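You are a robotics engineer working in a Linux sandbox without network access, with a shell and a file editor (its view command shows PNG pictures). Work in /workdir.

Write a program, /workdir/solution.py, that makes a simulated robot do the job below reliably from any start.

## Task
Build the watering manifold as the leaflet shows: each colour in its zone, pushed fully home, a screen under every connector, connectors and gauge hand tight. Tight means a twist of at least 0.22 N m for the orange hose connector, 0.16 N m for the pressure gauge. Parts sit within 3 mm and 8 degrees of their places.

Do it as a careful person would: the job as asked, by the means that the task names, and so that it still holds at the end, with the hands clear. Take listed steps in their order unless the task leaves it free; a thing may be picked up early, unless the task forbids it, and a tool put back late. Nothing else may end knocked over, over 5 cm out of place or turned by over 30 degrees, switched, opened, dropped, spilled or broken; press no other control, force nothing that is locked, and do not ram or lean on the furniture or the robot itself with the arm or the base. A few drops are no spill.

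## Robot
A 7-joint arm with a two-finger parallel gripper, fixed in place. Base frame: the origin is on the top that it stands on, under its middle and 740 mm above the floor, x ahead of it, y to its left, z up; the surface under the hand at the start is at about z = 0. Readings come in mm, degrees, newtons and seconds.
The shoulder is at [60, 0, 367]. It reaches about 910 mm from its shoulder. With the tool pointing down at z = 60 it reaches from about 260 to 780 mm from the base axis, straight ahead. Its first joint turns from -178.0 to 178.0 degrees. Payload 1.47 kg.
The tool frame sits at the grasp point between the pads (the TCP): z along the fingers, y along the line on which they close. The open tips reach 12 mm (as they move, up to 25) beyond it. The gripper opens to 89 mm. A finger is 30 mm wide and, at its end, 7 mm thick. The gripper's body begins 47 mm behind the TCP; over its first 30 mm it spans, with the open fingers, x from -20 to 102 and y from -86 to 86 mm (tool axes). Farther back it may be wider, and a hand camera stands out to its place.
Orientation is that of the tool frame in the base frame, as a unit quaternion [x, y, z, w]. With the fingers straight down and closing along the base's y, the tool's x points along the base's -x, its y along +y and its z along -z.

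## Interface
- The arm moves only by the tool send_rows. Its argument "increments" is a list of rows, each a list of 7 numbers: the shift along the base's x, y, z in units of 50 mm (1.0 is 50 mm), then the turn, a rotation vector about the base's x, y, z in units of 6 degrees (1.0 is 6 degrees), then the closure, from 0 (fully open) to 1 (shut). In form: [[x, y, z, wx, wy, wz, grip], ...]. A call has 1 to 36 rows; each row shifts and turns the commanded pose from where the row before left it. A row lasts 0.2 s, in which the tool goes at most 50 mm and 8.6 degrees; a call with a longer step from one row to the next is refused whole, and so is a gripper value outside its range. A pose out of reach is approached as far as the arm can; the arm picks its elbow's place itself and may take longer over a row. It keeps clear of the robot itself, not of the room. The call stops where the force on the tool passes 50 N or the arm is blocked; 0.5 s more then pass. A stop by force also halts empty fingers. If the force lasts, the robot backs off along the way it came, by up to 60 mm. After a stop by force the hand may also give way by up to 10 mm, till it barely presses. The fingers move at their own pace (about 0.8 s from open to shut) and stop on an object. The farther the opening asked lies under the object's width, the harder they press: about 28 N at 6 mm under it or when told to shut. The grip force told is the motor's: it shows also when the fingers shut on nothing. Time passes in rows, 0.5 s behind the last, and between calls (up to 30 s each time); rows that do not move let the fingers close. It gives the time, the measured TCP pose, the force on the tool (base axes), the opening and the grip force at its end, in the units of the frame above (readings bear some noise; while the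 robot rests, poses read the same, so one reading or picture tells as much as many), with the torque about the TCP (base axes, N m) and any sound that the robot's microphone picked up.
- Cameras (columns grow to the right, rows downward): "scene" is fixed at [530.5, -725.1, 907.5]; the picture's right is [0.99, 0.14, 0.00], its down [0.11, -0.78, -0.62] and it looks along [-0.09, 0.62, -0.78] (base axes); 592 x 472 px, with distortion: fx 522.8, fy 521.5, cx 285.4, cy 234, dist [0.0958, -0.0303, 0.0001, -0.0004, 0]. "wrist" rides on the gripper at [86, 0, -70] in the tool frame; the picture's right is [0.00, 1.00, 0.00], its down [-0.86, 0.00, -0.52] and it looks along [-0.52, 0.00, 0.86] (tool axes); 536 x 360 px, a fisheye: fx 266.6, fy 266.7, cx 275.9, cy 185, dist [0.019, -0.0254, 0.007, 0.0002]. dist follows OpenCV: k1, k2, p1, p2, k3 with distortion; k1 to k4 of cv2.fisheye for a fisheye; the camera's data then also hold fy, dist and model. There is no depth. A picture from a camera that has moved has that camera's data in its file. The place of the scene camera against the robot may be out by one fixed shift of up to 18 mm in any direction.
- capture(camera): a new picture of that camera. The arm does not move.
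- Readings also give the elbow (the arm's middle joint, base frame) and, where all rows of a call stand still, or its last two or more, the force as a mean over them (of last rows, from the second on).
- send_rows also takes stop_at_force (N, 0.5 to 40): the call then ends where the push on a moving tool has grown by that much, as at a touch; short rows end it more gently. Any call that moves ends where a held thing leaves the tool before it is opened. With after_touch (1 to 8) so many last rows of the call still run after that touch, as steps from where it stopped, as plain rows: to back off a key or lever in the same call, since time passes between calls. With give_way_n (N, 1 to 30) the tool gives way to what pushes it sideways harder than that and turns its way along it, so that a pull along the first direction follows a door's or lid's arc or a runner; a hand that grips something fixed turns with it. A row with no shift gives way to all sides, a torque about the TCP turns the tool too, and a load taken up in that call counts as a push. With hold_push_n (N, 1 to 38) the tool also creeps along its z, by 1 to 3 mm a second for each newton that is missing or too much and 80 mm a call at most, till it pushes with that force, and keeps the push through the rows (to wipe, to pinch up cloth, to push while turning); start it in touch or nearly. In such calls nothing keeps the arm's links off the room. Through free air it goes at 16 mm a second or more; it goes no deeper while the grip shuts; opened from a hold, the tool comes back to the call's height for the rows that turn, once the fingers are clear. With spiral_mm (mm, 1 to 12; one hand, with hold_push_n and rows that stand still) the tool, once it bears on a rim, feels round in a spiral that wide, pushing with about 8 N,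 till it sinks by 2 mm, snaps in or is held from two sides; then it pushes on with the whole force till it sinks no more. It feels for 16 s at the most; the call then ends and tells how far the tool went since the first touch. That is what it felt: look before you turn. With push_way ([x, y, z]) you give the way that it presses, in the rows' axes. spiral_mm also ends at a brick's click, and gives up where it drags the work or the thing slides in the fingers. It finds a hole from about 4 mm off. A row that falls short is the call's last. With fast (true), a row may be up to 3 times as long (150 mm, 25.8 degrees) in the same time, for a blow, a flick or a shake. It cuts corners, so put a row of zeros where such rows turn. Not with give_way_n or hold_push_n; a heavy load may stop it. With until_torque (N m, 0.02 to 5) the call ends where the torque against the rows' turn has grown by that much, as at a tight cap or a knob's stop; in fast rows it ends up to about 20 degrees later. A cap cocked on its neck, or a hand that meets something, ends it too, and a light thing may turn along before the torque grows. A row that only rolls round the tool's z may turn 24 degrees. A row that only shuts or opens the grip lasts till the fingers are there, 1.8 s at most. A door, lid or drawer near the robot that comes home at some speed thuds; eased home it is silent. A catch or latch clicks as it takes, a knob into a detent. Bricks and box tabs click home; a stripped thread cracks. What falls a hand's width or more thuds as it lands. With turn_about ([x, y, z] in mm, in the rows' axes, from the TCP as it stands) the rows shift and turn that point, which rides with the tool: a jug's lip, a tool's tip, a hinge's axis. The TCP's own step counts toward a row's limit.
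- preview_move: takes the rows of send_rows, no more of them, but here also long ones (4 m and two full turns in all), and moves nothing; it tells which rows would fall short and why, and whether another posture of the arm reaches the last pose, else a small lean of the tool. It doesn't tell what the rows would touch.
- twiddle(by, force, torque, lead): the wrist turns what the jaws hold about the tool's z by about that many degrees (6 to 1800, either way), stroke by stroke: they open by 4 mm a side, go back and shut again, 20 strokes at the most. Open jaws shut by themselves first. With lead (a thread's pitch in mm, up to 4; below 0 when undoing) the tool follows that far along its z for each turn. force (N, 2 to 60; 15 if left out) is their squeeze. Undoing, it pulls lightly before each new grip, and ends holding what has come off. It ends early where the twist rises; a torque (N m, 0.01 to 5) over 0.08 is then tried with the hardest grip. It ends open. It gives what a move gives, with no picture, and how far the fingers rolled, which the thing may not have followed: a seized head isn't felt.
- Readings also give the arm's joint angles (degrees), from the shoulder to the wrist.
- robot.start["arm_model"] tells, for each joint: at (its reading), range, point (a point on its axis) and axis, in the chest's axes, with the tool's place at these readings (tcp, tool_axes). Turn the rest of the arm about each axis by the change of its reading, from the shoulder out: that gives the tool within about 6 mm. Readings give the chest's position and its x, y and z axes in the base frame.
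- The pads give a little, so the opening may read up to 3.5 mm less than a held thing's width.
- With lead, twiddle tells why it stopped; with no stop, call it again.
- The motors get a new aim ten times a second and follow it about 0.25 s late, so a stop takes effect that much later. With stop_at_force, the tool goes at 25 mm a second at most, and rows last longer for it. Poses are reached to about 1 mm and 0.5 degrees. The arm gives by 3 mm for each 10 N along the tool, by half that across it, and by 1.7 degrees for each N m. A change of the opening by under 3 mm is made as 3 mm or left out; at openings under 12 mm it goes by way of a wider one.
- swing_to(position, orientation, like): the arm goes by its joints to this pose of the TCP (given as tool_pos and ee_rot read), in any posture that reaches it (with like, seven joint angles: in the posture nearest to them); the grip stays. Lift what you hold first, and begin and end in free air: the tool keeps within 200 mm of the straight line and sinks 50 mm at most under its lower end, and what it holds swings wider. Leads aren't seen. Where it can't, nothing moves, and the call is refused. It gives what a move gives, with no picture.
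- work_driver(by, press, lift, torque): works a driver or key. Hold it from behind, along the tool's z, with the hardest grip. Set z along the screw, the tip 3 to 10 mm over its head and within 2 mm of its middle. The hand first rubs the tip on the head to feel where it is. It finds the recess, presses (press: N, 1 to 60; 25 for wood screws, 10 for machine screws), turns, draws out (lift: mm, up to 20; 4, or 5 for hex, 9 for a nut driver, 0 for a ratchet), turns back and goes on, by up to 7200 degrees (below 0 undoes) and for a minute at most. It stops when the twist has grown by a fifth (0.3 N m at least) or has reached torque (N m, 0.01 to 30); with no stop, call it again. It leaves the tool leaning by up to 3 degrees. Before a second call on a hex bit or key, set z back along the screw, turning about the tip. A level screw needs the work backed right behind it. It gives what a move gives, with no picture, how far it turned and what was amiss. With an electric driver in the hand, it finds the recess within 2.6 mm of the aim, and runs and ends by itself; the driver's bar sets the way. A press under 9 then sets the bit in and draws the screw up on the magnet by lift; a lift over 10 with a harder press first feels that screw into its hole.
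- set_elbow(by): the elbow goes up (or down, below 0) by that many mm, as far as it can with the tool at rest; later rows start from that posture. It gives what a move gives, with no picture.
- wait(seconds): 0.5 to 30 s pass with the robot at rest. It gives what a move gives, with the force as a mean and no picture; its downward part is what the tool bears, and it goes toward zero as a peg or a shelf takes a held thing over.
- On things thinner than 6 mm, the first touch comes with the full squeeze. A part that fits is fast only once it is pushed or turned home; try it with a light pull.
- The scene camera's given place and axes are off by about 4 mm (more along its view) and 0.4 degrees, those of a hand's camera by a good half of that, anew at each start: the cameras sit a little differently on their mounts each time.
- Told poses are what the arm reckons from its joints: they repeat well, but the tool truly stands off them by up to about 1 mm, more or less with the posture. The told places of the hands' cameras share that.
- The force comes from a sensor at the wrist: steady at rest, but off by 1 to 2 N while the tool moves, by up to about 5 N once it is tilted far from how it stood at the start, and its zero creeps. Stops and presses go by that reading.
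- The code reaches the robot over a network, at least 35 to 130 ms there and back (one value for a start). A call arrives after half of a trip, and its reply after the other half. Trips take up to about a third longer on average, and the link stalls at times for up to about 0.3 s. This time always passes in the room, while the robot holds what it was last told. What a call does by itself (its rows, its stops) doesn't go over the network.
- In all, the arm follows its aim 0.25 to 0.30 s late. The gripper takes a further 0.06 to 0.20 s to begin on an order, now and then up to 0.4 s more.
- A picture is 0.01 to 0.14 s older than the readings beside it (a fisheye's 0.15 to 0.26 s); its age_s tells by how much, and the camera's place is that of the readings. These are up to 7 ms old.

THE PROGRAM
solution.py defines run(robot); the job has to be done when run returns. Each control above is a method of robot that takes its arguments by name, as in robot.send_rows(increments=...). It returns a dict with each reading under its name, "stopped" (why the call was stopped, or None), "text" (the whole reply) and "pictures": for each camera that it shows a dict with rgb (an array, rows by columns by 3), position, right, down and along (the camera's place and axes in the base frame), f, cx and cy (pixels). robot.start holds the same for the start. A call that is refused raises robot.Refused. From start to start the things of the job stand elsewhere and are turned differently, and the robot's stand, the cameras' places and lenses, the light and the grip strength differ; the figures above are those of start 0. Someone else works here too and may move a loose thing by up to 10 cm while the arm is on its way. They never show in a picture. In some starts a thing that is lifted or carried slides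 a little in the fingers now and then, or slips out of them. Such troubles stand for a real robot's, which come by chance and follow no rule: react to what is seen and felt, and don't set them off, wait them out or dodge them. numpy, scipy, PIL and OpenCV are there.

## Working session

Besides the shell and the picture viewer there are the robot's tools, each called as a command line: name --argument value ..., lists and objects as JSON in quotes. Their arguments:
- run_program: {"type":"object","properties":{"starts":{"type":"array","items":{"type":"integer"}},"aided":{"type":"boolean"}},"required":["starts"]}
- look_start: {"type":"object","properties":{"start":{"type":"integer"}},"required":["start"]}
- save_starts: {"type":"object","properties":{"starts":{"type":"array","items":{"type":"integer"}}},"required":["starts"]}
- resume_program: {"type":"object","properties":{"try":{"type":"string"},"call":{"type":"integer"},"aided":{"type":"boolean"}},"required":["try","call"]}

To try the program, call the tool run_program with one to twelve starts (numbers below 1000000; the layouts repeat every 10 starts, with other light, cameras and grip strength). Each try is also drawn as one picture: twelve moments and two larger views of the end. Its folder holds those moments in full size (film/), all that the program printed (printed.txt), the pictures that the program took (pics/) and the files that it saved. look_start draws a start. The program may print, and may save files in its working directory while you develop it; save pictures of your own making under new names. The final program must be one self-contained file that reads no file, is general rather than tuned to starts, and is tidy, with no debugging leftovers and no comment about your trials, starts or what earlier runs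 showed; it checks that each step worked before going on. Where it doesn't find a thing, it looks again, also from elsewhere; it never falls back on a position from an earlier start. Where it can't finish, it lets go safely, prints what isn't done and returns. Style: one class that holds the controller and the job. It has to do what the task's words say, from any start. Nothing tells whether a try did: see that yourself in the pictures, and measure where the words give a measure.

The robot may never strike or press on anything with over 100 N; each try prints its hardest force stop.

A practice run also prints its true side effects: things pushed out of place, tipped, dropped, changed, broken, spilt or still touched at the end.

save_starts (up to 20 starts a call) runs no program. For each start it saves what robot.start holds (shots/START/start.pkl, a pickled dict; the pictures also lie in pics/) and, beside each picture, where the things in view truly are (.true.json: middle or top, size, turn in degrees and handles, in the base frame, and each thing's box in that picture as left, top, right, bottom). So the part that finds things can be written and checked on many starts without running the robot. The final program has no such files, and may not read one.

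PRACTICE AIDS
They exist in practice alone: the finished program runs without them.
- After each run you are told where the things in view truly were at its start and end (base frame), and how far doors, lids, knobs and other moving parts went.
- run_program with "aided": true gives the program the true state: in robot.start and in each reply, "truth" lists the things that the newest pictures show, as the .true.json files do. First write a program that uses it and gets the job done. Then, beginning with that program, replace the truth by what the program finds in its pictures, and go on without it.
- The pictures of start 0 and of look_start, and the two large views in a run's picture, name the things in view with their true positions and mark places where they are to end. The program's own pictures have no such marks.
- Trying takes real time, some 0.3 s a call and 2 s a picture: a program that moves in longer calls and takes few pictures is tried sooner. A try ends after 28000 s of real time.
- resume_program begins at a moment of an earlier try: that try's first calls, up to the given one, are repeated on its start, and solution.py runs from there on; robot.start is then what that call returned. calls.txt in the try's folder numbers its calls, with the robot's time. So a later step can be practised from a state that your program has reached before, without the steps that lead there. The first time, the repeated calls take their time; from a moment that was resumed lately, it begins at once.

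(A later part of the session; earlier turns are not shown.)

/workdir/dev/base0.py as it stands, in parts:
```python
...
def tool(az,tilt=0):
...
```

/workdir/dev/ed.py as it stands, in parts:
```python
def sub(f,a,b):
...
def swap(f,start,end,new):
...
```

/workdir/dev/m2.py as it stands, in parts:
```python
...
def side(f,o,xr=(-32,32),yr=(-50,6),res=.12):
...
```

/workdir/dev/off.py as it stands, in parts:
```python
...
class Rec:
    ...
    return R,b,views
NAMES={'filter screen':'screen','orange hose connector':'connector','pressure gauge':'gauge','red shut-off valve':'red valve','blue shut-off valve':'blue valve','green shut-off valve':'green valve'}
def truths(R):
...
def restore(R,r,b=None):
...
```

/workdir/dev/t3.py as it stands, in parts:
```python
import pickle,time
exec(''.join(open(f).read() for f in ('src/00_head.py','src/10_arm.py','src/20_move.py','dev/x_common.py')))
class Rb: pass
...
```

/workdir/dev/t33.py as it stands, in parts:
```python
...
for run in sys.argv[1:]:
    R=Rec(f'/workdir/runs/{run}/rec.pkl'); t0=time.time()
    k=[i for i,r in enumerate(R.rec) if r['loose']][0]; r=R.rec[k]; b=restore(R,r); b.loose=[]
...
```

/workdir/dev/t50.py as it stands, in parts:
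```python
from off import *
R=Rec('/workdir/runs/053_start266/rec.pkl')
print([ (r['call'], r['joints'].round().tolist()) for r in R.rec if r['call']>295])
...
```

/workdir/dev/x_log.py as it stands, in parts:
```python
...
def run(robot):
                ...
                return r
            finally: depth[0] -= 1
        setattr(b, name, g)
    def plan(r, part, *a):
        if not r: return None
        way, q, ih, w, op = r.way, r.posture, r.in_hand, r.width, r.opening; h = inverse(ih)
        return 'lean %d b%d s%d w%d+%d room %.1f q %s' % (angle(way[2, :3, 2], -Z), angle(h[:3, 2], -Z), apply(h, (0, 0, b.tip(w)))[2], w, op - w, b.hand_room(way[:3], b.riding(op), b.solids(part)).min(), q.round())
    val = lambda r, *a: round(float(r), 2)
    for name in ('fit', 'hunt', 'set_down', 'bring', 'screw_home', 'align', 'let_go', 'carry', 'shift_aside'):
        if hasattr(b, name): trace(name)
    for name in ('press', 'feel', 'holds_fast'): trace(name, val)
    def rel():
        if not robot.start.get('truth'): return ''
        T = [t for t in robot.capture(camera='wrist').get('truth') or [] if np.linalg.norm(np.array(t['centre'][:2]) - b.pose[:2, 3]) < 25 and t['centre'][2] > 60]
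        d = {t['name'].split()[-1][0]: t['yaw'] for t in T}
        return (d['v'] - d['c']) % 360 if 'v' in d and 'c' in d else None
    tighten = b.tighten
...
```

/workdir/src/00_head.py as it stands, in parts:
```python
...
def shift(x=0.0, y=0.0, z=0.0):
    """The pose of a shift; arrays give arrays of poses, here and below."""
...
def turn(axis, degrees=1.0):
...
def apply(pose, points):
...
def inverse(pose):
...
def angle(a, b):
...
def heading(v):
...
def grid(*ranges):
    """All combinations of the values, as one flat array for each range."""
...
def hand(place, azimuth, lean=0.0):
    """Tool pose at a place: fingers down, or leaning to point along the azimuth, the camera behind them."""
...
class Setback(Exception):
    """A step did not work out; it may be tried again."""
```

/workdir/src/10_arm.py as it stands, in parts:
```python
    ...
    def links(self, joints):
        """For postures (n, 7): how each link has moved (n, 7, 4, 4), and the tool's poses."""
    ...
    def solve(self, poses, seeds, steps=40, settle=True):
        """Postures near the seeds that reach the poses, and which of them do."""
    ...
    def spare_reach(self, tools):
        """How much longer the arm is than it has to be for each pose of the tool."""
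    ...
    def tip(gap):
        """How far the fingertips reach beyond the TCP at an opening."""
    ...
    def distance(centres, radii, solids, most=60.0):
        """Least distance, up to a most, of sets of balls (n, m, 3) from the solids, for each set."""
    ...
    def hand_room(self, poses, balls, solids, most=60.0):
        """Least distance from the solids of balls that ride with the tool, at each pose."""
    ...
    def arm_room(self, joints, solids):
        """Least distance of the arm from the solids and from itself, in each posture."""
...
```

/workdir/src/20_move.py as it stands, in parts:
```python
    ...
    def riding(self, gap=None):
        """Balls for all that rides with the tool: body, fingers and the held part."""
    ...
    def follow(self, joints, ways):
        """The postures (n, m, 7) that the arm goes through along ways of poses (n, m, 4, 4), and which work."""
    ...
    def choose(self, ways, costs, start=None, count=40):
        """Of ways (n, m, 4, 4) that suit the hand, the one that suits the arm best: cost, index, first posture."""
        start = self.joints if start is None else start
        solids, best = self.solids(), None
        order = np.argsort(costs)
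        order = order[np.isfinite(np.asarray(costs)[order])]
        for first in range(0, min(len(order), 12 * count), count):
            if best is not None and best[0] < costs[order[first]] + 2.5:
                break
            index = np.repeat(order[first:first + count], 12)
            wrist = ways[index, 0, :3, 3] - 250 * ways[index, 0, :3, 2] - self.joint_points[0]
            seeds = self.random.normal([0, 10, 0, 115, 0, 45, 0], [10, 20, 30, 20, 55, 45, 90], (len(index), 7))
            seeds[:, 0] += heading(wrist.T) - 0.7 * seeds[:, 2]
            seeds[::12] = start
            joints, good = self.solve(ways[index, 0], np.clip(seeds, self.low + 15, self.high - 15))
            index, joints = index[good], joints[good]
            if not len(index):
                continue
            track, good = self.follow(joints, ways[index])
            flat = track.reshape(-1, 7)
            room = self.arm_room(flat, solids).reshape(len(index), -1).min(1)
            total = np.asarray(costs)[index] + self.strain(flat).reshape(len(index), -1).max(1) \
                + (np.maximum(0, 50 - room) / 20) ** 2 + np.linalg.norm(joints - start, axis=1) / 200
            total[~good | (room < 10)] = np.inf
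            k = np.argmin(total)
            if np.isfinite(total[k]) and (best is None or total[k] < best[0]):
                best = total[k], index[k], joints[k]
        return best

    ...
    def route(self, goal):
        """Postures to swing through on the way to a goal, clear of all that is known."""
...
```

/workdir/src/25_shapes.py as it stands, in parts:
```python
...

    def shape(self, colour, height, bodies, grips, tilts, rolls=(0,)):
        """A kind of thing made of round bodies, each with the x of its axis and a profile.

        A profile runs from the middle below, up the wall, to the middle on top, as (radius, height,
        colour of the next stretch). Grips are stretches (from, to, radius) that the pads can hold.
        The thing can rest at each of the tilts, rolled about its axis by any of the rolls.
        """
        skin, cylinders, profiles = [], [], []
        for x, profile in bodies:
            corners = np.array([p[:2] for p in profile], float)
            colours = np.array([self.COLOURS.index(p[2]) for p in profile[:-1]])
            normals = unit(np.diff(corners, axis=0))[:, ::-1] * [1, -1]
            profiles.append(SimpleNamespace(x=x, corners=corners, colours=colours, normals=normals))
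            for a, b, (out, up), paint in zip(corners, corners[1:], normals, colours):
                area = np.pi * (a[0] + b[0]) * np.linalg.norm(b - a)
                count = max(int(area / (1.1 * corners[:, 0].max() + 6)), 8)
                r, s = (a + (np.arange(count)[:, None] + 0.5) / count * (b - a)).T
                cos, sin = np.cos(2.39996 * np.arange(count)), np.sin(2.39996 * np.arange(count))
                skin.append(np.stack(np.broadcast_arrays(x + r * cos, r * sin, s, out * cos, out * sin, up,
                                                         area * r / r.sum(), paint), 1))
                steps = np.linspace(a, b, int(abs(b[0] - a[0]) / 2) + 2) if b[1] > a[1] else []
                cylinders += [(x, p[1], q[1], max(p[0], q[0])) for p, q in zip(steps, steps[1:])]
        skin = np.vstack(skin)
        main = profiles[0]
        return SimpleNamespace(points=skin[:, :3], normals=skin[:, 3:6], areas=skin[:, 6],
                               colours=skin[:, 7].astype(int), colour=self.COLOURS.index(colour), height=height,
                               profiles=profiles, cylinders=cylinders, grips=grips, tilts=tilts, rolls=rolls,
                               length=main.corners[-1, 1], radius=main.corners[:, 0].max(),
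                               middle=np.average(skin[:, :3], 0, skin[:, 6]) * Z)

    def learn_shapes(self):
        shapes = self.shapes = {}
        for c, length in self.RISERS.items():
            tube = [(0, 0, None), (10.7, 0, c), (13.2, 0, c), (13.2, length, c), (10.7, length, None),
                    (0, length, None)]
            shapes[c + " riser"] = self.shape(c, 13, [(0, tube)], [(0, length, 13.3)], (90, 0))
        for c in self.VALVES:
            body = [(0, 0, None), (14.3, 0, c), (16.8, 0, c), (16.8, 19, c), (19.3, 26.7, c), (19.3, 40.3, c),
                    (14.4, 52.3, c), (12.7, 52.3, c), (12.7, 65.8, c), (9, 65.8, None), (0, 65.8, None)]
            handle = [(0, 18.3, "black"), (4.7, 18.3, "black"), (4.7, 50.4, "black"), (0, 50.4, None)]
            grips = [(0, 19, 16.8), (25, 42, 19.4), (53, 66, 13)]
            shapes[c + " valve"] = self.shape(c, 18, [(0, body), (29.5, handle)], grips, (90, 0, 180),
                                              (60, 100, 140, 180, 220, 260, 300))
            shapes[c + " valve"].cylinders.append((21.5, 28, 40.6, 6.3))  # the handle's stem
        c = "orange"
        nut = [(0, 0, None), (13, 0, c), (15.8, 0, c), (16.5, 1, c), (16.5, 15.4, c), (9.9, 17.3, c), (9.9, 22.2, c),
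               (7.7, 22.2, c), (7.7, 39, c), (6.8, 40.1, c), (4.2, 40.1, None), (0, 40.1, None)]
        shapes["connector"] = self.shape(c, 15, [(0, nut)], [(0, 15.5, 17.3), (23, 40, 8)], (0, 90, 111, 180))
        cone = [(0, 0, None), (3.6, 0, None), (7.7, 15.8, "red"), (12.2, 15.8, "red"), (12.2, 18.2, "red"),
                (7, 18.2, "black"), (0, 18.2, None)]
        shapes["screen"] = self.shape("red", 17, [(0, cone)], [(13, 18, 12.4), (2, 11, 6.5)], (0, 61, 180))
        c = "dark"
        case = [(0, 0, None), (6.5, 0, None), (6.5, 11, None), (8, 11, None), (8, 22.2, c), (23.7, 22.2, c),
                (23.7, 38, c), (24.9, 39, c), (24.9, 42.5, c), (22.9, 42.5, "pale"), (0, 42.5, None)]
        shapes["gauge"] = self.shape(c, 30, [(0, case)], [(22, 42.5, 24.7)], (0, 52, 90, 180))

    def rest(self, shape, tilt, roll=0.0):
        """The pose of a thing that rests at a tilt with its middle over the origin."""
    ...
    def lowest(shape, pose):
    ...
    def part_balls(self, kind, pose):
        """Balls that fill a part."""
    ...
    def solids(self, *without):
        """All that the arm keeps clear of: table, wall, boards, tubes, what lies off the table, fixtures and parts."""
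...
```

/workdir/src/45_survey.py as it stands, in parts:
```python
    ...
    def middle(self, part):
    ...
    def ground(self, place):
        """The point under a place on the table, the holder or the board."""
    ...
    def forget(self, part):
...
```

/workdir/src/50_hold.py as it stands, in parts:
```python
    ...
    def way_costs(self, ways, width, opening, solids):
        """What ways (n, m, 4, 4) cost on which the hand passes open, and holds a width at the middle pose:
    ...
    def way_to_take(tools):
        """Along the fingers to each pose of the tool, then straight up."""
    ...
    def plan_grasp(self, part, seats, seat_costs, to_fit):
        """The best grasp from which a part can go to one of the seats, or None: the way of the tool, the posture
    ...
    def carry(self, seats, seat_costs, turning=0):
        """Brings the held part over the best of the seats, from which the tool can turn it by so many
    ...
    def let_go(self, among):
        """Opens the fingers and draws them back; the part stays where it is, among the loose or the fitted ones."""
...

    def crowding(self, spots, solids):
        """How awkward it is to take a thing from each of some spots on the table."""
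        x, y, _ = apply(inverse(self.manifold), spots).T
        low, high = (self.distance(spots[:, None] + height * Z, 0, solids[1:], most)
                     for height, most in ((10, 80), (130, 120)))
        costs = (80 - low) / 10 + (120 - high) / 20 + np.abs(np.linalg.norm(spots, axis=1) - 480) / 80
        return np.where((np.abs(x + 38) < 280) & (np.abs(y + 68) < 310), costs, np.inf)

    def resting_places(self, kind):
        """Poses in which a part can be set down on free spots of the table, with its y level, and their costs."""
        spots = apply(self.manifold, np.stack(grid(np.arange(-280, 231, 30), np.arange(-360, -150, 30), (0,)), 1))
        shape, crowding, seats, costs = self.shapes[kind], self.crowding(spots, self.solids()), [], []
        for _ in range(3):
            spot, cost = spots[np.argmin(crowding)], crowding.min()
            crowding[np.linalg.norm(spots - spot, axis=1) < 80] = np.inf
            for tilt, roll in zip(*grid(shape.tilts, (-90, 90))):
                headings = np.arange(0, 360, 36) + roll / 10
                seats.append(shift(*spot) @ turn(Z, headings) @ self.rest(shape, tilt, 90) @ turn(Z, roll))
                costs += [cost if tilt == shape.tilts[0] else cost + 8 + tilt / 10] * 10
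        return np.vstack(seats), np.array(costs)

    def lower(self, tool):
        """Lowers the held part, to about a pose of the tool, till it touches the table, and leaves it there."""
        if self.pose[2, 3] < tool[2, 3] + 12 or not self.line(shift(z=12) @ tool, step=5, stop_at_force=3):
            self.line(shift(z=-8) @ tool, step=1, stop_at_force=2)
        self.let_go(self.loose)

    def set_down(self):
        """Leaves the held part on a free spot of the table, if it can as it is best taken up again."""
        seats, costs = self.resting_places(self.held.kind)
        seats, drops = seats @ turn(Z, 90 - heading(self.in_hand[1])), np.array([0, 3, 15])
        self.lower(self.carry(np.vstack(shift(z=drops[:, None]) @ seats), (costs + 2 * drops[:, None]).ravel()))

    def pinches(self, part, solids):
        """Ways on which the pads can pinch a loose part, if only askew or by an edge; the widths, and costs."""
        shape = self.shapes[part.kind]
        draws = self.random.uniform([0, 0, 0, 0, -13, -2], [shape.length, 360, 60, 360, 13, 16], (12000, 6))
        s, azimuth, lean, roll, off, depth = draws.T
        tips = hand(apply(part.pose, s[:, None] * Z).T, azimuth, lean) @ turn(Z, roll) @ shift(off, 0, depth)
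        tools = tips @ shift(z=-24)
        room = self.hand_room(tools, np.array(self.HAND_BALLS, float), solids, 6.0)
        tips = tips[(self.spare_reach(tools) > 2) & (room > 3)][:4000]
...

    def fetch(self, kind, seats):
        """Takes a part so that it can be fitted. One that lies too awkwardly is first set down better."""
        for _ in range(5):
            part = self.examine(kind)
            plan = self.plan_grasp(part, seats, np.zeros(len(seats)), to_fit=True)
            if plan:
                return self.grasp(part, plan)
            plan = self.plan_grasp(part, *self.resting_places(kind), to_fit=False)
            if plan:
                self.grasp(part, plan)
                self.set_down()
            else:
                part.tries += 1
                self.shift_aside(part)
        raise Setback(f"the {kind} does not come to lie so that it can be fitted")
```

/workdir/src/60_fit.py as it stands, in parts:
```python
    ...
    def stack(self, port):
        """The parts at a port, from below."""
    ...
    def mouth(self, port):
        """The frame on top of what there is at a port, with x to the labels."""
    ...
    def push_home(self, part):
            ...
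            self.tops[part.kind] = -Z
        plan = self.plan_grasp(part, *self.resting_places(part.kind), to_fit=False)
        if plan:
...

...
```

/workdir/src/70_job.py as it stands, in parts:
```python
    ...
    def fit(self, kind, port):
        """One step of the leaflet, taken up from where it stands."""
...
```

```bash
cd /workdir/dev && export OMP_NUM_THREADS=1 OPENBLAS_NUM_THREADS=1; cat > t52.py <<'E'
from off import *
def feas(b,tools,solids,n=12):
    index=np.repeat(np.arange(len(tools)),n)
    wrist = tools[index, :3, 3] - 250 * tools[index, :3, 2] - b.joint_points[0]
    seeds = b.random.normal([0, 10, 0, 115, 0, 45, 0], [10, 20, 30, 20, 55, 45, 90], (len(index), 7))
    seeds[:, 0] += heading(wrist.T) - 0.7 * seeds[:, 2]
    q,good=b.solve(tools[index],np.clip(seeds,b.low+15,b.high-15))
    room=np.where(good,b.arm_room(q,solids),-99).reshape(-1,n)
    return room.max(1),q.reshape(-1,n,7)[np.arange(len(tools)),room.argmax(1)],(room>10).sum(1)
for run,call,kind in (('053_start266',304,'red valve'),('053_start200',1077,'connector')):
    R=Rec(f'/workdir/runs/{run}/rec.pkl')
    r=[r for r in R.rec if r['call']>call][0]
    b=restore(R,r); p=[p for p in b.loose if p.kind==kind][0]; solids=b.solids(p)
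    for rep in range(2):
        t0=time.time(); ways,widths,costs=b.pinches(p,solids); ok=np.isfinite(costs); o=np.argsort(costs)[:ok.sum()]
        print(run,len(costs),ok.sum(),'t',time.time()-t0)
        room,q,n=feas(b,ways[o,2],solids)
        for k,i in enumerate(o[:25]): T=ways[i,2]; print(' cost %.1f w %d lean %.0f az %.0f armroom %.0f n %d'%(costs[i],widths[i],angle(T[:3,2],-Z),heading(T[:3,2]),room[k],n[k]),q[k].round())
E
python3 t52.py
```

```text
053_start266 149 3 t 0.3352017402648926
 cost 4.3 w 74 lean 14 az -124 armroom 10 n 2 [  -2.   20.  -24.  167. -122.    6.   67.]
 cost 7.2 w 70 lean 18 az -109 armroom 43 n 8 [  31.   21.  -45.  169. -116.    4.   96.]
 cost 8.4 w 72 lean 7 az -120 armroom -1 n 0 [ -23.   16.  -10.  167. -130.    6.   79.]
053_start266 159 6 t 0.4376695156097412
 cost 5.2 w 72 lean 12 az -151 armroom -4 n 0 [-149.  -32.  121.  177.  -69.  -19.   20.]
 cost 7.1 w 70 lean 16 az -123 armroom 24 n 6 [  28.   20.  -49.  170. -114.    1.   84.]
 cost 8.8 w 72 lean 27 az -132 armroom 39 n 10 [ 21.  14. -30. 174. -60.  18.  36.]
 cost 9.4 w 36 lean 51 az -112 armroom 46 n 10 [ 59.  31. -23. 162. -24.  36. 146.]
 cost 10.6 w 72 lean 25 az -114 armroom 44 n 6 [-20.  14.   9. 173. -90.  27.  78.]
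 cost 11.4 w 40 lean 42 az -127 armroom 58 n 10 [ 27.  22. -13. 164. -38.  35. -64.]
053_start200 22 0 t 0.0808718204498291
053_start200 24 0 t 0.1082000732421875
```

```bash
cd /workdir/dev && export OMP_NUM_THREADS=1 OPENBLAS_NUM_THREADS=1; cat > sim.py <<'E'
# planner-only simulation of fetch(): no physics, parts land where planned
from off import *
def stage(run,kind,port):
    R=Rec(f'/workdir/runs/{run}/rec.pkl')
    r=[r for r in R.rec if r['held'] and r['held'][0]==kind]
    r=r[-1] if len(r) else R.rec[-1]
    b=restore(R,r); b.held=None
    for p in b.fitted: p.port=int(np.argmin(np.abs(apply(inverse(b.manifold),p.pose[:3,3])[0]-np.array(b.PORTS))))
    return b
def fake(b,log):
    def travel(q):
        b.route(q); b.joints=q; b.pose=b.aim=b.links(q[None])[1][0]
    b.travel=travel
    def grasp(part,plan):
        part.tries+=1; b.gap=plan.opening; travel(plan.posture); b.gap=plan.width
        log.append('take(lean %d b%d w%d)'%(angle(plan.way[2,:3,2],-Z),angle(inverse(plan.in_hand)[:3,2],-Z),plan.width))
        b.forget(part); b.held,b.in_hand,b.width=part,plan.in_hand,plan.width
        b.joints=b.follow(b.joints[None],plan.way[None])[0][0,-1]; b.pose=b.aim=plan.way[-1]
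    b.grasp=grasp
    def line(*poses,**k): b.pose=b.aim=poses[-1]
    b.line=line
    def lower(tool):
        p=b.held; sh=b.shapes[p.kind]; pose=tool@b.in_hand; tilt=angle(pose[:3,2],Z); t=min(sh.tilts,key=lambda t:abs(t-tilt))
        drop=b.lowest(sh,pose)-b.ground(apply(pose,sh.middle))[2]
        log.append('put(tilt %d drop %d at %s)'%(tilt,drop,apply(inverse(b.manifold),apply(pose,sh.middle))[:2].round()))
        if abs(t-tilt)>2 or drop>2: pose=shift(*b.ground(apply(pose,sh.middle)))@turn(Z,heading(pose[:,2]))@b.rest(sh,t,100)
        p.pose=pose; b.loose.append(p); b.held=None; b.joints=np.array([0,-10,0,125,0,45,0.]); b.gap=60
    b.lower=lower
def run_fetch(b,part,port,tries=2):
    log=[]; fake(b,log); b.examine=lambda kind: part
    b.loose.append(part); fit=b.FITS[part.kind.split()[-1]]
    seats=b.mouth(port)@shift(z=-fit.held)@turn(Z,np.arange(-180,180,15)); ok=False
    for _ in range(tries):
        try: b.fetch(part.kind,seats); ok=True; break
        except Setback as e: log.append('!'+str(e)[:18]); 
        if b.held is not None: b.loose.append(part); b.held=None
    b.held=None; b.forget(part); return ok,log
E
cat > t53.py <<'E'
from sim import *
rng=np.random.default_rng(int(sys.argv[1]))
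for kind,port in (('connector',2),('gauge',3),('screen',2)):
  for run in ('053_start211','053_start222'):
    b=stage(run,kind,port); sh=b.shapes[kind]
    for tilt in sh.tilts[1:]:
        for k in range(2):
            b.joints=np.array([0,-10,0,125,0,45,0.])
            while True:
                P=apply(b.manifold,(rng.uniform(-200,150),rng.uniform(-330,-190),0))
                if b.distance(P[None,None]+15*Z,0,b.solids()[1:])[0]>40: break
            part=SimpleNamespace(kind=kind,pose=shift(*P)@turn(Z,rng.uniform(0,360))@b.rest(sh,tilt),tries=0)
            t0=time.time(); ok,log=run_fetch(b,part,port,1); print(kind,tilt,ok,'%.0fs'%(time.time()-t0),*log,flush=True)
E
timeout 560 python3 t53.py 0
```

```text
connector 90 True 3s take(lean 14 b75 w16) put(tilt 0 drop 0 at [  20. -240.]) take(lean 0 b0 w34)
connector 90 True 3s take(lean 14 b75 w16) put(tilt 0 drop 0 at [  20. -240.]) take(lean 0 b0 w34)
connector 111 True 4s take(lean 23 b90 w34) put(tilt 89 drop 0 at [  50. -330.]) take(lean 14 b75 w16) put(tilt 0 drop 0 at [  50. -330.]) take(lean 0 b0 w34)
connector 111 True 5s take(lean 5 b104 w34) put(tilt 89 drop 0 at [  50. -330.]) take(lean 14 b74 w16) put(tilt 0 drop 0 at [  20. -240.]) take(lean 0 b0 w34)
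connector 180 True 7s take(lean 59 b120 w34) put(tilt 90 drop 0 at [  20. -240.]) take(lean 14 b75 w16) put(tilt 0 drop 0 at [  50. -330.]) take(lean 0 b0 w34)
connector 180 True 6s take(lean 59 b120 w34) put(tilt 90 drop 0 at [  50. -330.]) take(lean 14 b75 w16) put(tilt 0 drop 0 at [  20. -240.]) take(lean 0 b0 w34)
connector 90 True 3s take(lean 17 b75 w16) put(tilt 0 drop 0 at [ 200. -330.]) take(lean 0 b0 w34)
connector 90 True 3s take(lean 14 b75 w16) put(tilt 0 drop 0 at [ 200. -330.]) take(lean 0 b0 w34)
connector 111 True 5s take(lean 6 b104 w34) put(tilt 89 drop 0 at [ 110. -270.]) take(lean 14 b75 w16) put(tilt 0 drop 0 at [ 200. -330.]) take(lean 0 b0 w34)
connector 111 True 5s take(lean 11 b105 w34) put(tilt 89 drop 0 at [ 110. -270.]) take(lean 14 b75 w16) put(tilt 0 drop 0 at [ 200. -330.]) take(lean 0 b0 w34)
connector 180 True 8s take(lean 45 b135 w34) put(tilt 111 drop 0 at [ 110. -270.]) take(lean 6 b104 w34) put(tilt 90 drop 0 at [ 110. -270.]) take(lean 14 b75 w16) put(tilt 0 drop 0 at [ 200. -330.]) take(lean 0 b0 w34)
connector 180 True 6s take(lean 59 b120 w34) put(tilt 89 drop 0 at [ 110. -270.]) take(lean 14 b75 w16) put(tilt 0 drop 0 at [ 200. -330.]) take(lean 0 b0 w34)
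gauge 52 True 1s take(lean 51 b0 w49)
gauge 52 True 1s take(lean 51 b0 w49)
gauge 90 True 2s take(lean 30 b59 w49) put(tilt 0 drop 0 at [  50. -330.]) take(lean 0 b0 w49)
gauge 90 True 3s take(lean 31 b59 w49) put(tilt 0 drop 0 at [  50. -330.]) take(lean 0 b0 w49)
gauge 180 True 5s take(lean 30 b149 w49) put(tilt 89 drop 0 at [  50. -330.]) take(lean 29 b59 w49) put(tilt 0 drop 0 at [  50. -330.]) take(lean 0 b0 w49)
gauge 180 True 4s take(lean 30 b149 w49) put(tilt 89 drop 0 at [  50. -330.]) take(lean 30 b59 w49) put(tilt 0 drop 0 at [  50. -330.]) take(lean 0 b0 w49)
gauge 52 True 0s take(lean 51 b0 w49)
gauge 52 True 0s take(lean 51 b0 w49)
gauge 90 True 3s take(lean 31 b59 w49) put(tilt 0 drop 0 at [  50. -330.]) take(lean 0 b0 w49)
gauge 90 True 2s take(lean 31 b59 w49) put(tilt 0 drop 0 at [  50. -330.]) take(lean 0 b0 w49)
gauge 180 True 4s take(lean 30 b149 w49) put(tilt 89 drop 0 at [  50. -330.]) take(lean 31 b59 w49) put(tilt 0 drop 0 at [  50. -330.]) take(lean 0 b0 w49)
gauge 180 True 4s take(lean 30 b149 w49) put(tilt 89 drop 0 at [  50. -330.]) take(lean 31 b59 w49) put(tilt 0 drop 0 at [  50. -330.]) take(lean 0 b0 w49)
screen 61 True 1s take(lean 15 b45 w24)
screen 61 True 1s take(lean 15 b45 w24)
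screen 180 False 12s take(lean 14 b165 w13) put(tilt 180 drop 0 at [  50. -330.]) take(lean 14 b165 w13) put(tilt 180 drop 0 at [  50. -330.]) take(lean 14 b165 w13) put(tilt 180 drop 0 at [  50. -330.]) take(lean 14 b165 w13) put(tilt 180 drop 0 at [  50. -330.]) take(lean 14 b165 w13) put(tilt 180 drop 0 at [  50. -330.]) !the screen does no
screen 180 False 12s take(lean 14 b165 w13) put(tilt 180 drop 0 at [  20. -240.]) take(lean 14 b165 w13) put(tilt 180 drop 0 at [  20. -240.]) take(lean 14 b165 w13) put(tilt 180 drop 0 at [  20. -240.]) take(lean 14 b165 w13) put(tilt 180 drop 0 at [  20. -240.]) take(lean 14 b165 w13) put(tilt 180 drop 0 at [  20. -240.]) !the screen does no
screen 61 True 1s take(lean 15 b45 w24)
screen 61 True 1s take(lean 15 b45 w24)
screen 180 False 12s take(lean 14 b165 w13) put(tilt 180 drop 0 at [ 110. -270.]) take(lean 14 b165 w13) put(tilt 180 drop 0 at [ 110. -270.]) take(lean 14 b165 w13) put(tilt 180 drop 0 at [ 110. -270.]) take(lean 14 b165 w13) put(tilt 180 drop 0 at [ 110. -270.]) take(lean 14 b165 w13) put(tilt 180 drop 0 at [ 110. -270.]) !the screen does no
screen 180 False 12s take(lean 14 b165 w13) put(tilt 180 drop 0 at [ 110. -270.]) take(lean 14 b165 w13) put(tilt 180 drop 0 at [ 110. -270.]) take(lean 14 b165 w13) put(tilt 180 drop 0 at [ 110. -270.]) take(lean 14 b165 w13) put(tilt 180 drop 0 at [ 110. -270.]) take(lean 14 b165 w13) put(tilt 180 drop 0 at [ 110. -270.]) !the screen does no
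```

```bash
cd /workdir/dev && cat xt.sh; cat x_drop.py | head -70; cat x_r.py | head -40; sed -n '1248,1256p' ../runs/053_start200/calls.txt
```

```text
#!/bin/bash
cd /workdir; cat dev/x_t.py - > solution.py; python3 -m py_compile solution.py

def build(self):
    self.persist(self.survey)
    rnd = np.random.default_rng(int(self.pose[0, 3] * 10) + 1)
    kinds = ['connector', 'screen', 'gauge', 'connector', 'red valve', 'screen', 'white riser', 'connector', 'green valve', 'gauge', 'screen', 'grey riser', 'connector', 'blue valve'] * 2
    def one(kind):
        part = self.examine(kind)
        plan = self.plan_grasp(part, *self.resting_places(kind), to_fit=False)
        if not plan: part.tries += 1; return
        self.grasp(part, plan)
        spots = apply(self.manifold, np.c_[rnd.uniform(-220, 150, 6), rnd.uniform(-280, -60, 6), np.zeros(6)])
        spot = spots[np.argmin(self.crowding(spots, self.solids()))]
        tools = hand(spot + [0, 0, rnd.uniform(80, 130)], np.arange(0, 360, 30), rnd.uniform(10, 55))
        self.go(tools[:, None], np.where(self.hand_room(tools, self.riding(), self.solids()) > 10, 0, np.inf))
        self.held = None; self.open_to(self.gap + 20); self.glide(shift(z=60) @ self.aim)
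        others = [p for p in self.loose if p.kind == kind]
        for p in others: p.tries += 3
        for _ in range(2):
            if self.wanted(kind): self.discover([self.hide(self.aim_camera(spot, 300))])
        if self.wanted(kind): print('lost', kind); return
        self.examine(kind).tries += 2
        for p in others: p.tries -= 3
    for kind in kinds:
        try: self.recover(); one(kind)
        except Setback as e: print(e)
Builder.build = build
def run(robot):
    b=Builder(robot,shift(460,63,-2)@turn(Z,180))
    b.open_to(45); b.send([[0,0,0,0,0,20]]*9); h=heading(-b.pose[:3,0]); t=hand([580,63,177.5],h); b.glide(t); b.trim(t)
    for d,dz in ((6,0),(8,0),(10,0),(12,0),(8,4)):
        b.open_to(0); b.glide(t@shift(y=d,z=dz))
        for k in range(2):
            b.send([[0,0,0,0,0,-3]]*4)
            print('side',d,'T',b.reply['torque'],'F',b.force,b.pose[:3,3],b.reply.get('heard')); yaws(b,'conn','valve','riser')
        b.glide(hand([580,63,177.5],heading(-b.pose[:3,0]))); b.open_to(45); b.glide(t); b.trim(t)
    yaws(b,'conn','valve','riser')
1248 1969.2 s send_rows
1249 1972.7 s send_rows
1250 1974.2 s send_rows
1251 1975.4 s send_rows
1252 1976.8 s swing_to
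1253 1977.8 s wait
1254 1977.8 s capture
1255 1980.5 s swing_to
1256 1981.5 s wait
```

```bash
cd /workdir/dev && export OMP_NUM_THREADS=1 OPENBLAS_NUM_THREADS=1; cp -r ../src /tmp/src053 && python3 - <<'E'
from ed import *
sub('20_move.py','''        order = order[np.isfinite(np.asarray(costs)[order])]
        for first in range(0, min(len(order), 12 * count), count):
''','''        order = order[np.isfinite(np.asarray(costs)[order])]
        order = order[self.random.random(len(order)) * np.arange(len(order)) < 200]  # ever fewer of the worse ones
        for first in range(0, len(order), count):
''')
sub('25_shapes.py','def shape(self, colour, height, bodies, grips, tilts, rolls=(0,)):','def shape(self, colour, height, bodies, grips, tilts, rolls=(0,), tipping=()):')
sub('25_shapes.py','''        The thing can rest at each of the tilts, rolled about its axis by any of the rolls.
''','''        The thing can rest at each of the tilts, rolled about its axis by any of the rolls. Let go at
        a tipping tilt, it falls into a rest from which it can be fitted.
''')
sub('25_shapes.py','''                               length=main.corners[-1, 1], radius=main.corners[:, 0].max(),
''','''                               tipping=tipping, length=main.corners[-1, 1], radius=main.corners[:, 0].max(),
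''')
sub('25_shapes.py','''        shapes["connector"] = self.shape(c, 15, [(0, nut)], [(0, 15.5, 17.3), (23, 40, 8)], (0, 90, 111, 180))
''','''        grips = [(0, 15.5, 17.3), (23, 40, 8)]
        shapes["connector"] = self.shape(c, 15, [(0, nut)], grips, (0, 90, 111, 180), tipping=(27,))
''')
sub('25_shapes.py','''[(13, 18, 12.4), (2, 11, 6.5)], (0, 61, 180))''','''[(13, 18, 12.4), (2, 11, 6.5)], (0, 61, 180), tipping=(90,))''')
sub('50_hold.py','''grid(shape.tilts, (-90, 90))''','''grid(shape.tilts + shape.tipping, (-90, 90))''')
sub('50_hold.py','''cost + 8 + tilt / 10]''','''cost + 6 + tilt / 5]''')
swap('50_hold.py','    def lower(self, tool):','    def set_down','''    def lower(self, tool):
        """Lowers the held part, to about a pose of the tool, till it touches the table, and leaves it there."""
        if self.pose[2, 3] > tool[2, 3] + 12:
            self.line(shift(z=12) @ tool, step=5, stop_at_force=3)
        for _ in range(3):  # the force reading drifts, so a touch too high up is tried again
            self.line(shift(z=-8) @ tool, step=1, stop_at_force=2)
            if self.pose[2, 3] < tool[2, 3] + 4:
                break
        self.let_go(self.loose)

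''')
swap('50_hold.py','    def pinches(self, part, solids):','    def fetch(','''    def pinches(self, part, draws, solids):
        """Of fingertips set to a loose part as drawn, those that pinch it, if only askew or by an edge:
        each with its cost, its draw, the tool's way and the width."""
        s, azimuth, lean, roll, off, depth = draws.T
        tips = hand(apply(part.pose, s[:, None] * Z).T, azimuth, lean) @ turn(Z, roll) @ shift(off, 0, depth)
        tools = tips @ shift(z=-24)
        room = self.hand_room(tools, np.array(self.HAND_BALLS, float), solids, 6.0)
        skin = np.array([(x + r * np.cos(a), r * np.sin(a), s) for x, low, high, r in self.shapes[part.kind].cylinders
                         for s in np.linspace(low, high, int((high - low) / 2) + 2)
                         for a in np.radians(range(0, 360, 12))])
        found = []
        for k in np.flatnonzero((self.spare_reach(tools) > 2) & (room > 3))[:4000]:
            points = apply(inverse(tips[k]) @ part.pose, skin)
            beyond = np.maximum(np.abs(points[:, 0]) - 15, points[:, 2])  # how far outside the pads
            inner, outer = points[beyond < -2], points[beyond < 1.5]
            if len(inner) > 10 and 8 < np.ptp(outer[:, 1]) < 76:
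                (low, high), width = np.percentile(outer[:, 1], (0, 100)), np.ptp(outer[:, 1])
                slope = max(high - inner[:, 1].max(), inner[:, 1].min() - low) / 3.5
                across = outer[outer[:, 1] > high - 1].mean(0) - outer[outer[:, 1] < low + 1].mean(0)
                skew = np.linalg.norm(across[::2]) / width
                if max(slope, skew) < 0.55:
                    way = self.way_to_take(tips[k:k + 1] @ shift(0, (low + high) / 2, -self.tip(width)))[0, :3]
                    found.append(SimpleNamespace(cost=14 * slope + 8 * skew, draw=draws[k], way=way,
                                                 width=2 * np.ceil(width / 2)))
        for width in {pinch.width for pinch in found}:
            alike = [pinch for pinch in found if pinch.width == width]
            ways = np.array([pinch.way[[0, 2, 1]] for pinch in alike])
            for pinch, cost in zip(alike, self.way_costs(ways, width, width + 8, solids)):
                pinch.cost += cost
        return [pinch for pinch in found if np.isfinite(pinch.cost)]

    def best_pinches(self, part, solids):
        """Draws pinches at random, then ever closer around the best one from each side."""
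        low, high = np.array([0, 0, 0, 0, -13, -2]), np.array([self.shapes[part.kind].length, 360, 80, 360, 13, 16])
        best = []
        for scale in (0, 0, 0, 0, 0, 0, 1, 1, 0.7, 0.5, 0.3):
            draws = self.random.uniform(low, high, (30000 * (len(best) < 40), 6))
            if scale and best:
                draws = self.random.choice([pinch.draw for pinch in best], 2000)
                draws += self.random.normal(0, scale, draws.shape) * [4, 10, 6, 10, 3, 2]
            sides = {}
            for pinch in sorted(best + (self.pinches(part, draws, solids) if len(draws) else []),
                                key=lambda pinch: pinch.cost):
                sides.setdefault(tuple(np.round(2.5 * pinch.way[2, :3, ::2]).ravel()), pinch)
            best = list(sides.values())[:40]
        if not best:
            raise Setback(f"there is no way to take the {part.kind}")
        return (np.array([getattr(pinch, name) for pinch in best]) for name in ("way", "width", "cost"))

    def shift_aside(self, part):
        """Moves a part that offers no proper hold to a freer spot close by, low over the table."""
        solids, place = self.solids(part), self.ground(self.middle(part))
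        far, azimuth, lift = grid((40, 70, 100, 140, 190), np.arange(0, 360, 15), (3, 25, 50))
        moves = (turn(Z, azimuth) @ shift(far))[:, :3, 3]
        paths = shift(z=lift[:, None]) @ shift(*moves.T[..., None] * np.linspace(0, 1, 10))
        paths = np.concatenate([paths, shift(*(moves + (self.manifold[2, 3] - place[2]) * Z).T)[:, None]], 1)
        room = self.hand_room(paths, self.part_balls(part.kind, part.pose), solids[1:], 6.0)
        clear = room.min(1) > np.minimum(room[:, 0], 5) - 0.3
        move_costs = np.where(clear, self.crowding(place + moves, solids) + far / 100 + lift / 25, np.inf)
        ways, widths, costs = self.best_pinches(part, solids)
        pinch, move = grid(np.arange(len(costs)), np.argsort(move_costs)[:60])
        ways, widths = np.concatenate([ways[pinch], paths[move] @ ways[pinch, 2:]], 1), widths[pinch]
        costs = costs[pinch] + move_costs[move]
        for width in np.unique(widths):
            index = widths == width
            passed = np.concatenate([ways[index, 3:], ways[index, -1:] @ shift(z=-40)], 1)
            room = self.hand_room(passed, self.riding(width + 10), solids[1:], 6.0)
            costs[index] += np.where(room.min(1) > 0.5, (6 - room[:, 1:].mean(1)) * 2, np.inf)
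        best = self.choose(ways, costs)
        if best is None:
            raise Setback(f"there is no way to take the {part.kind}")
        way, width = ways[best[1]], widths[best[1]]
        self.grasp(part, SimpleNamespace(way=way[:4], posture=best[2], in_hand=inverse(way[2]) @ part.pose,
                                         width=width, opening=width + 8, least=5))
        self.line(way[-2], step=5, stop_at_force=8)
        self.lower(shift(z=way[-1, 2, 3] - self.aim[2, 3]) @ self.aim)

''')
E
./mk.sh; cat > t54.py <<'E'
from sim import *
for run,call,kind,port in (('053_start266',304,'red valve',0),('053_start200',1077,'connector',2)):
    R=Rec(f'/workdir/runs/{run}/rec.pkl')
    r=[r for r in R.rec if r['call']>call][0]
    for rep in range(4):
        b=restore(R,r); b.random=np.random.default_rng(rep)
        for p in b.fitted: p.port=int(np.argmin(np.abs(apply(inverse(b.manifold),p.pose[:3,3])[0]-np.array(b.PORTS))))
        p=[p for p in b.loose if p.kind==kind][0]; b.forget(p)
        if rep==0:
            w,wd,c=b.best_pinches(p,b.solids()); print(len(c),c[:12],wd[:12],angle(w[:12,2,:3,2],-Z))
        t0=time.time(); ok,log=run_fetch(b,p,port); print(run,ok,'%.0fs'%(time.time()-t0),*log,flush=True)
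E
(timeout 560 python3 t53.py 0 | grep -v gauge | cut -c1-260 > /tmp/a.txt &) ; timeout 560 python3 t54.py; sleep 5; cat /tmp/a.txt
```

```text
1655 solution.py
40 [0.53 0.55 0.74 0.75 1.25 1.29 1.33 1.46 1.84 2.02 2.07 2.13] [74. 26. 74. 74. 72. 26. 26. 72. 72. 26. 72. 68.] [13.77 24.33 11.32 15.99 22.36 25.51 24.38 15.5  15.96 25.96 14.21  7.76]
053_start266 False 28s take(lean 37 b61 w26) put(tilt 91 drop 0 at [241. 178.]) !there is no way to !there is no way to
053_start266 False 29s take(lean 25 b79 w26) put(tilt 91 drop 0 at [241. 178.]) !there is no way to !there is no way to
053_start266 False 31s take(lean 25 b77 w26) put(tilt 91 drop 0 at [241. 178.]) !there is no way to !there is no way to
053_start266 False 30s take(lean 26 b84 w26) put(tilt 91 drop 0 at [241. 178.]) !there is no way to !there is no way to
40 [6.01 6.1  6.33 6.41 6.9  6.99 8.09 8.34 8.4  8.6  8.65 8.67] [16. 16. 16. 16. 16. 16. 18. 16. 16. 16. 16. 18.] [58.09 50.39 47.27 70.88 43.98 48.75 42.87 75.16 49.71 53.54 73.33 39.22]
053_start200 True 7s take(lean 43 b43 w16) put(tilt 0 drop 0 at [238.  99.]) take(lean 14 b14 w16) put(tilt 0 drop 0 at [  50. -330.]) take(lean 0 b0 w34)
053_start200 True 7s take(lean 50 b50 w16) put(tilt 0 drop 0 at [238.  99.]) take(lean 14 b14 w16) put(tilt 0 drop 0 at [  50. -330.]) take(lean 0 b0 w34)
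053_start200 True 8s take(lean 46 b46 w16) put(tilt 0 drop 0 at [238.  99.]) take(lean 15 b14 w16) put(tilt 0 drop 0 at [  50. -330.]) take(lean 0 b0 w34)
053_start200 True 8s take(lean 50 b50 w16) put(tilt 0 drop 0 at [238.  99.]) take(lean 15 b14 w16) put(tilt 0 drop 0 at [  50. -330.]) take(lean 0 b0 w34)
connector 90 True 3s take(lean 14 b75 w16) put(tilt 0 drop 0 at [  20. -240.]) take(lean 0 b0 w34)
connector 90 True 3s take(lean 14 b75 w16) put(tilt 0 drop 0 at [  50. -330.]) take(lean 0 b0 w34)
connector 111 True 3s take(lean 21 b89 w34) put(tilt 26 drop 0 at [  50. -330.]) take(lean 0 b0 w34)
connector 111 True 3s take(lean 21 b89 w34) put(tilt 26 drop 0 at [  20. -240.]) take(lean 0 b0 w34)
connector 180 True 7s take(lean 59 b120 w34) put(tilt 90 drop 0 at [  20. -240.]) take(lean 14 b75 w16) put(tilt 0 drop 0 at [  20. -240.]) take(lean 0 b0 w34)
connector 180 True 6s take(lean 59 b120 w34) put(tilt 90 drop 0 at [  50. -330.]) take(lean 14 b75 w16) put(tilt 0 drop 0 at [  50. -330.]) take(lean 0 b0 w34)
connector 90 True 3s take(lean 17 b75 w16) put(tilt 0 drop 0 at [ 200. -330.]) take(lean 0 b0 w34)
connector 90 True 3s take(lean 14 b75 w16) put(tilt 0 drop 0 at [ 200. -330.]) take(lean 0 b0 w34)
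connector 111 True 3s take(lean 21 b89 w34) put(tilt 26 drop 0 at [ 200. -330.]) take(lean 0 b0 w34)
connector 111 True 3s take(lean 21 b90 w34) put(tilt 26 drop 0 at [ 200. -330.]) take(lean 0 b0 w34)
connector 180 True 5s take(lean 30 b149 w34) put(tilt 89 drop 0 at [ 200. -330.]) take(lean 14 b75 w16) put(tilt 0 drop 0 at [ 200. -330.]) take(lean 0 b0 w34)
connector 180 True 5s take(lean 30 b149 w34) put(tilt 89 drop 0 at [ 200. -330.]) take(lean 14 b75 w16) put(tilt 0 drop 0 at [ 200. -330.]) take(lean 0 b0 w34)
screen 61 True 1s take(lean 15 b45 w24)
screen 61 True 1s take(lean 15 b45 w24)
screen 180 False 16s take(lean 14 b165 w13) put(tilt 180 drop 0 at [  50. -330.]) take(lean 14 b165 w13) put(tilt 180 drop 0 at [  50. -330.]) take(lean 14 b165 w13) put(tilt 180 drop 0 at [  50. -330.]) take(lean 14 b165 w13) put(tilt 180 drop 0 at [  50. -33
screen 180 False 15s take(lean 14 b165 w13) put(tilt 180 drop 0 at [  20. -240.]) take(lean 14 b165 w13) put(tilt 180 drop 0 at [  20. -240.]) take(lean 14 b165 w13) put(tilt 180 drop 0 at [  20. -240.]) take(lean 14 b165 w13) put(tilt 180 drop 0 at [  20. -24
screen 61 True 1s take(lean 15 b45 w24)
screen 61 True 1s take(lean 15 b45 w24)
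screen 180 False 14s take(lean 14 b165 w13) put(tilt 180 drop 0 at [ 200. -330.]) take(lean 14 b165 w13) put(tilt 180 drop 0 at [ 110. -270.]) take(lean 14 b165 w13) put(tilt 180 drop 0 at [ 110. -270.]) take(lean 14 b165 w13) put(tilt 180 drop 0 at [ 110. -27
screen 180 False 15s take(lean 14 b165 w13) put(tilt 180 drop 0 at [ 110. -270.]) take(lean 14 b165 w13) put(tilt 180 drop 0 at [ 110. -270.]) take(lean 14 b165 w13) put(tilt 180 drop 0 at [ 110. -270.]) take(lean 14 b165 w13) put(tilt 180 drop 0 at [ 110. -27
```

```bash
cd /workdir/dev && export OMP_NUM_THREADS=1 OPENBLAS_NUM_THREADS=1; python3 - <<'E'
from ed import *
sub('25_shapes.py','tipping=(90,)','tipping=(103,)')
swap('50_hold.py','    def crowding(self, spots, solids):','    def lower(self, tool):','''    def stances(self, kind):
        """The poses, with its y level, in which a part can be let go on the table; and their costs."""
        shape = self.shapes[kind]
        tilts, rolls = grid(shape.tilts + shape.tipping, (-90, 90))
        poses = [turn(Z, roll / 10) @ self.rest(shape, tilt, 90) @ turn(Z, roll) for tilt, roll in zip(tilts, rolls)]
        return np.array(poses), np.where(tilts == shape.tilts[0], 0, 6 + tilts / 5)

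    def resting_places(self, stances, stance_costs):
        """Poses in which a part can be set down on the freest spots of the table, and their costs."""
        spots = apply(self.manifold, np.stack(grid(np.arange(-280, 231, 30), np.arange(-360, -150, 30), (0,)), 1))
        low, high = (self.distance(spots[:, None] + height * Z, 0, self.solids()[1:], most)
                     for height, most in ((10, 80), (130, 120)))
        crowding = (80 - low) / 10 + (120 - high) / 20 + np.abs(np.linalg.norm(spots, axis=1) - 480) / 80
        seats, costs = [], []
        for _ in range(3):
            spot, cost = spots[np.argmin(crowding)], crowding.min()
            crowding[np.linalg.norm(spots - spot, axis=1) < 80] = np.inf
            seats += [shift(*spot) @ turn(Z, np.arange(0, 360, 36)) @ stance for stance in stances]
            costs.append(cost + np.repeat(stance_costs, 10))
        return np.vstack(seats), np.concatenate(costs)

''')
swap('50_hold.py','    def set_down(self):','    def pinches(','''    def set_down(self):
        """Leaves the held part on a free spot of the table: as it is best taken up again, or else as it lay."""
        shape, (stances, costs) = self.shapes[self.held.kind], self.stances(self.held.kind)
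        as_it_lay = shift(*-self.middle(self.held)) @ self.held.pose
        as_it_lay[2, 3] -= self.lowest(shape, as_it_lay)
        like = np.argmin(np.abs(stances[:, 2, 2] - as_it_lay[2, 2]))
        stances = np.vstack([stances @ turn(Z, 90 - heading(self.in_hand[1])), [as_it_lay]])
        seats, costs = self.resting_places(stances, np.r_[costs, costs[like] + 4])
        drops = np.array([[0], [3], [15]])
        self.lower(self.carry(np.vstack(shift(z=drops) @ seats), (costs + 2 * drops).ravel()))

''')
sub('50_hold.py','''-self.tip(width)))[0, :3]''','''-self.tip(width)))[0]''')
sub('50_hold.py','''            ways = np.array([pinch.way[[0, 2, 1]] for pinch in alike])
            for pinch, cost in zip(alike, self.way_costs(ways, width, width + 8, solids)):
                pinch.cost += cost
''','''            costs = self.way_costs(np.array([pinch.way for pinch in alike]), width, width + 8, solids)
            for pinch, cost in zip(alike, costs):
                pinch.cost += cost
''')
swap('50_hold.py','    def best_pinches(','    def fetch(','''    def plan_pinch(self, part):
        """For a part that offers no proper hold: draws pinches at random, then ever closer around the best one
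        from each side, and returns the best of all as a plan for a grasp."""
        low, high = [0, 0, 0, 0, -13, -2], [self.shapes[part.kind].length, 360, 80, 360, 13, 16]
        solids, found = self.solids(part), []
        for _ in range(10):
            if len(found) < 40:
                found += self.pinches(part, self.random.uniform(low, high, (30000, 6)), solids)
        for scale in (1, 1, 0.7, 0.5, 0.3) if found else ():
            draws = self.random.choice([pinch.draw for pinch in found], 2000)
            found += self.pinches(part, self.random.normal(draws, scale * np.array([4, 10, 6, 10, 3, 2])), solids)
            sides = {}
            for pinch in sorted(found, key=lambda pinch: pinch.cost):
                sides.setdefault(tuple(np.round(2.5 * pinch.way[2, :3, ::2]).ravel()), pinch)
            found = list(sides.values())[:60]
        best = self.choose(np.array([pinch.way for pinch in found]), [pinch.cost for pinch in found])
        if best is None:
            part.tries += 1
            raise Setback(f"there is no way to take the {part.kind}")
        way, width = found[best[1]].way, found[best[1]].width
        return SimpleNamespace(way=way, posture=best[2], in_hand=inverse(way[2]) @ part.pose, width=width,
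                               opening=width + 8, least=5)

''')
swap('50_hold.py','''            plan = self.plan_grasp(part, *self.resting_places(kind), to_fit=False)
''','''        raise Setback(f"the {kind} does not come''','''            plan = self.plan_grasp(part, *self.resting_places(*self.stances(kind)), to_fit=False)
            self.grasp(part, plan or self.plan_pinch(part))
            self.set_down()
''')
sub('60_fit.py','*self.resting_places(part.kind)','*self.resting_places(*self.stances(part.kind))')
sub('/workdir/dev/x_log.py',"'shift_aside'","'plan_pinch'")
E
./mk.sh; sed -i '/if rep==0:/,+1d' t54.py
(timeout 560 python3 t53.py 0 | grep -v gauge | cut -c1-260 > /tmp/a.txt &) ; timeout 560 python3 t54.py; sleep 15; cat /tmp/a.txt
```

```text
1633 solution.py
053_start266 True 15s take(lean 21 b86 w26) put(tilt 89 drop -8 at [ 200. -330.]) take(lean 14 b75 w38)
053_start266 True 26s take(lean 23 b79 w26) !no clear way for t take(lean 21 b86 w26) put(tilt 89 drop -8 at [ 200. -330.]) take(lean 14 b75 w38)
053_start266 True 27s take(lean 25 b79 w26) !no clear way for t take(lean 23 b87 w28) put(tilt 89 drop -9 at [ 200. -330.]) take(lean 14 b75 w38)
053_start266 True 15s take(lean 20 b89 w26) put(tilt 89 drop -8 at [ 200. -330.]) take(lean 14 b75 w38)
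053_start200 True 7s take(lean 45 b45 w16) put(tilt 0 drop 0 at [  20. -240.]) take(lean 0 b0 w34)
053_start200 True 7s take(lean 49 b49 w16) put(tilt 0 drop 0 at [  50. -330.]) take(lean 0 b0 w34)
053_start200 True 7s take(lean 47 b47 w16) put(tilt 0 drop 0 at [  50. -330.]) take(lean 0 b0 w34)
053_start200 True 6s take(lean 46 b46 w16) put(tilt 0 drop 0 at [  50. -330.]) take(lean 0 b0 w34)
connector 90 True 3s take(lean 14 b75 w16) put(tilt 0 drop 0 at [  50. -330.]) take(lean 0 b0 w34)
connector 90 True 3s take(lean 14 b75 w16) put(tilt 0 drop 0 at [  20. -240.]) take(lean 0 b0 w34)
connector 111 True 3s take(lean 21 b89 w34) put(tilt 26 drop 0 at [  50. -330.]) take(lean 0 b0 w34)
connector 111 True 3s take(lean 21 b89 w34) put(tilt 26 drop 0 at [  20. -240.]) take(lean 0 b0 w34)
connector 180 True 8s take(lean 59 b120 w34) put(tilt 89 drop 0 at [  20. -240.]) take(lean 14 b74 w16) put(tilt 0 drop 0 at [  20. -240.]) take(lean 0 b0 w34)
connector 180 True 6s take(lean 59 b120 w34) put(tilt 89 drop 0 at [  50. -330.]) take(lean 14 b75 w16) put(tilt 0 drop 0 at [  50. -330.]) take(lean 0 b0 w34)
connector 90 True 3s take(lean 17 b75 w16) put(tilt 0 drop 0 at [ 200. -330.]) take(lean 0 b0 w34)
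connector 90 True 4s take(lean 14 b75 w16) put(tilt 0 drop 0 at [ 200. -330.]) take(lean 0 b0 w34)
connector 111 True 3s take(lean 21 b89 w34) put(tilt 26 drop 0 at [ 200. -330.]) take(lean 0 b0 w34)
connector 111 True 3s take(lean 21 b90 w34) put(tilt 26 drop 0 at [ 200. -330.]) take(lean 0 b0 w34)
connector 180 True 6s take(lean 30 b149 w34) put(tilt 89 drop 0 at [ 200. -330.]) take(lean 14 b75 w16) put(tilt 0 drop 0 at [ 200. -330.]) take(lean 0 b0 w34)
connector 180 True 6s take(lean 30 b149 w34) put(tilt 89 drop 0 at [ 200. -330.]) take(lean 14 b75 w16) put(tilt 0 drop 0 at [ 200. -330.]) take(lean 0 b0 w34)
screen 61 True 1s take(lean 15 b45 w24)
screen 61 True 1s take(lean 15 b45 w24)
screen 180 True 4s take(lean 14 b165 w13) put(tilt 103 drop 0 at [  20. -240.]) take(lean 15 b45 w24)
screen 180 True 4s take(lean 14 b165 w13) put(tilt 103 drop 0 at [  50. -330.]) take(lean 15 b45 w24)
screen 61 True 1s take(lean 15 b45 w24)
screen 61 True 1s take(lean 15 b45 w24)
screen 180 True 4s take(lean 14 b165 w13) put(tilt 103 drop 0 at [ 200. -330.]) take(lean 15 b45 w24)
screen 180 True 4s take(lean 14 b165 w13) put(tilt 103 drop 0 at [  20. -240.]) take(lean 15 b45 w24)
```

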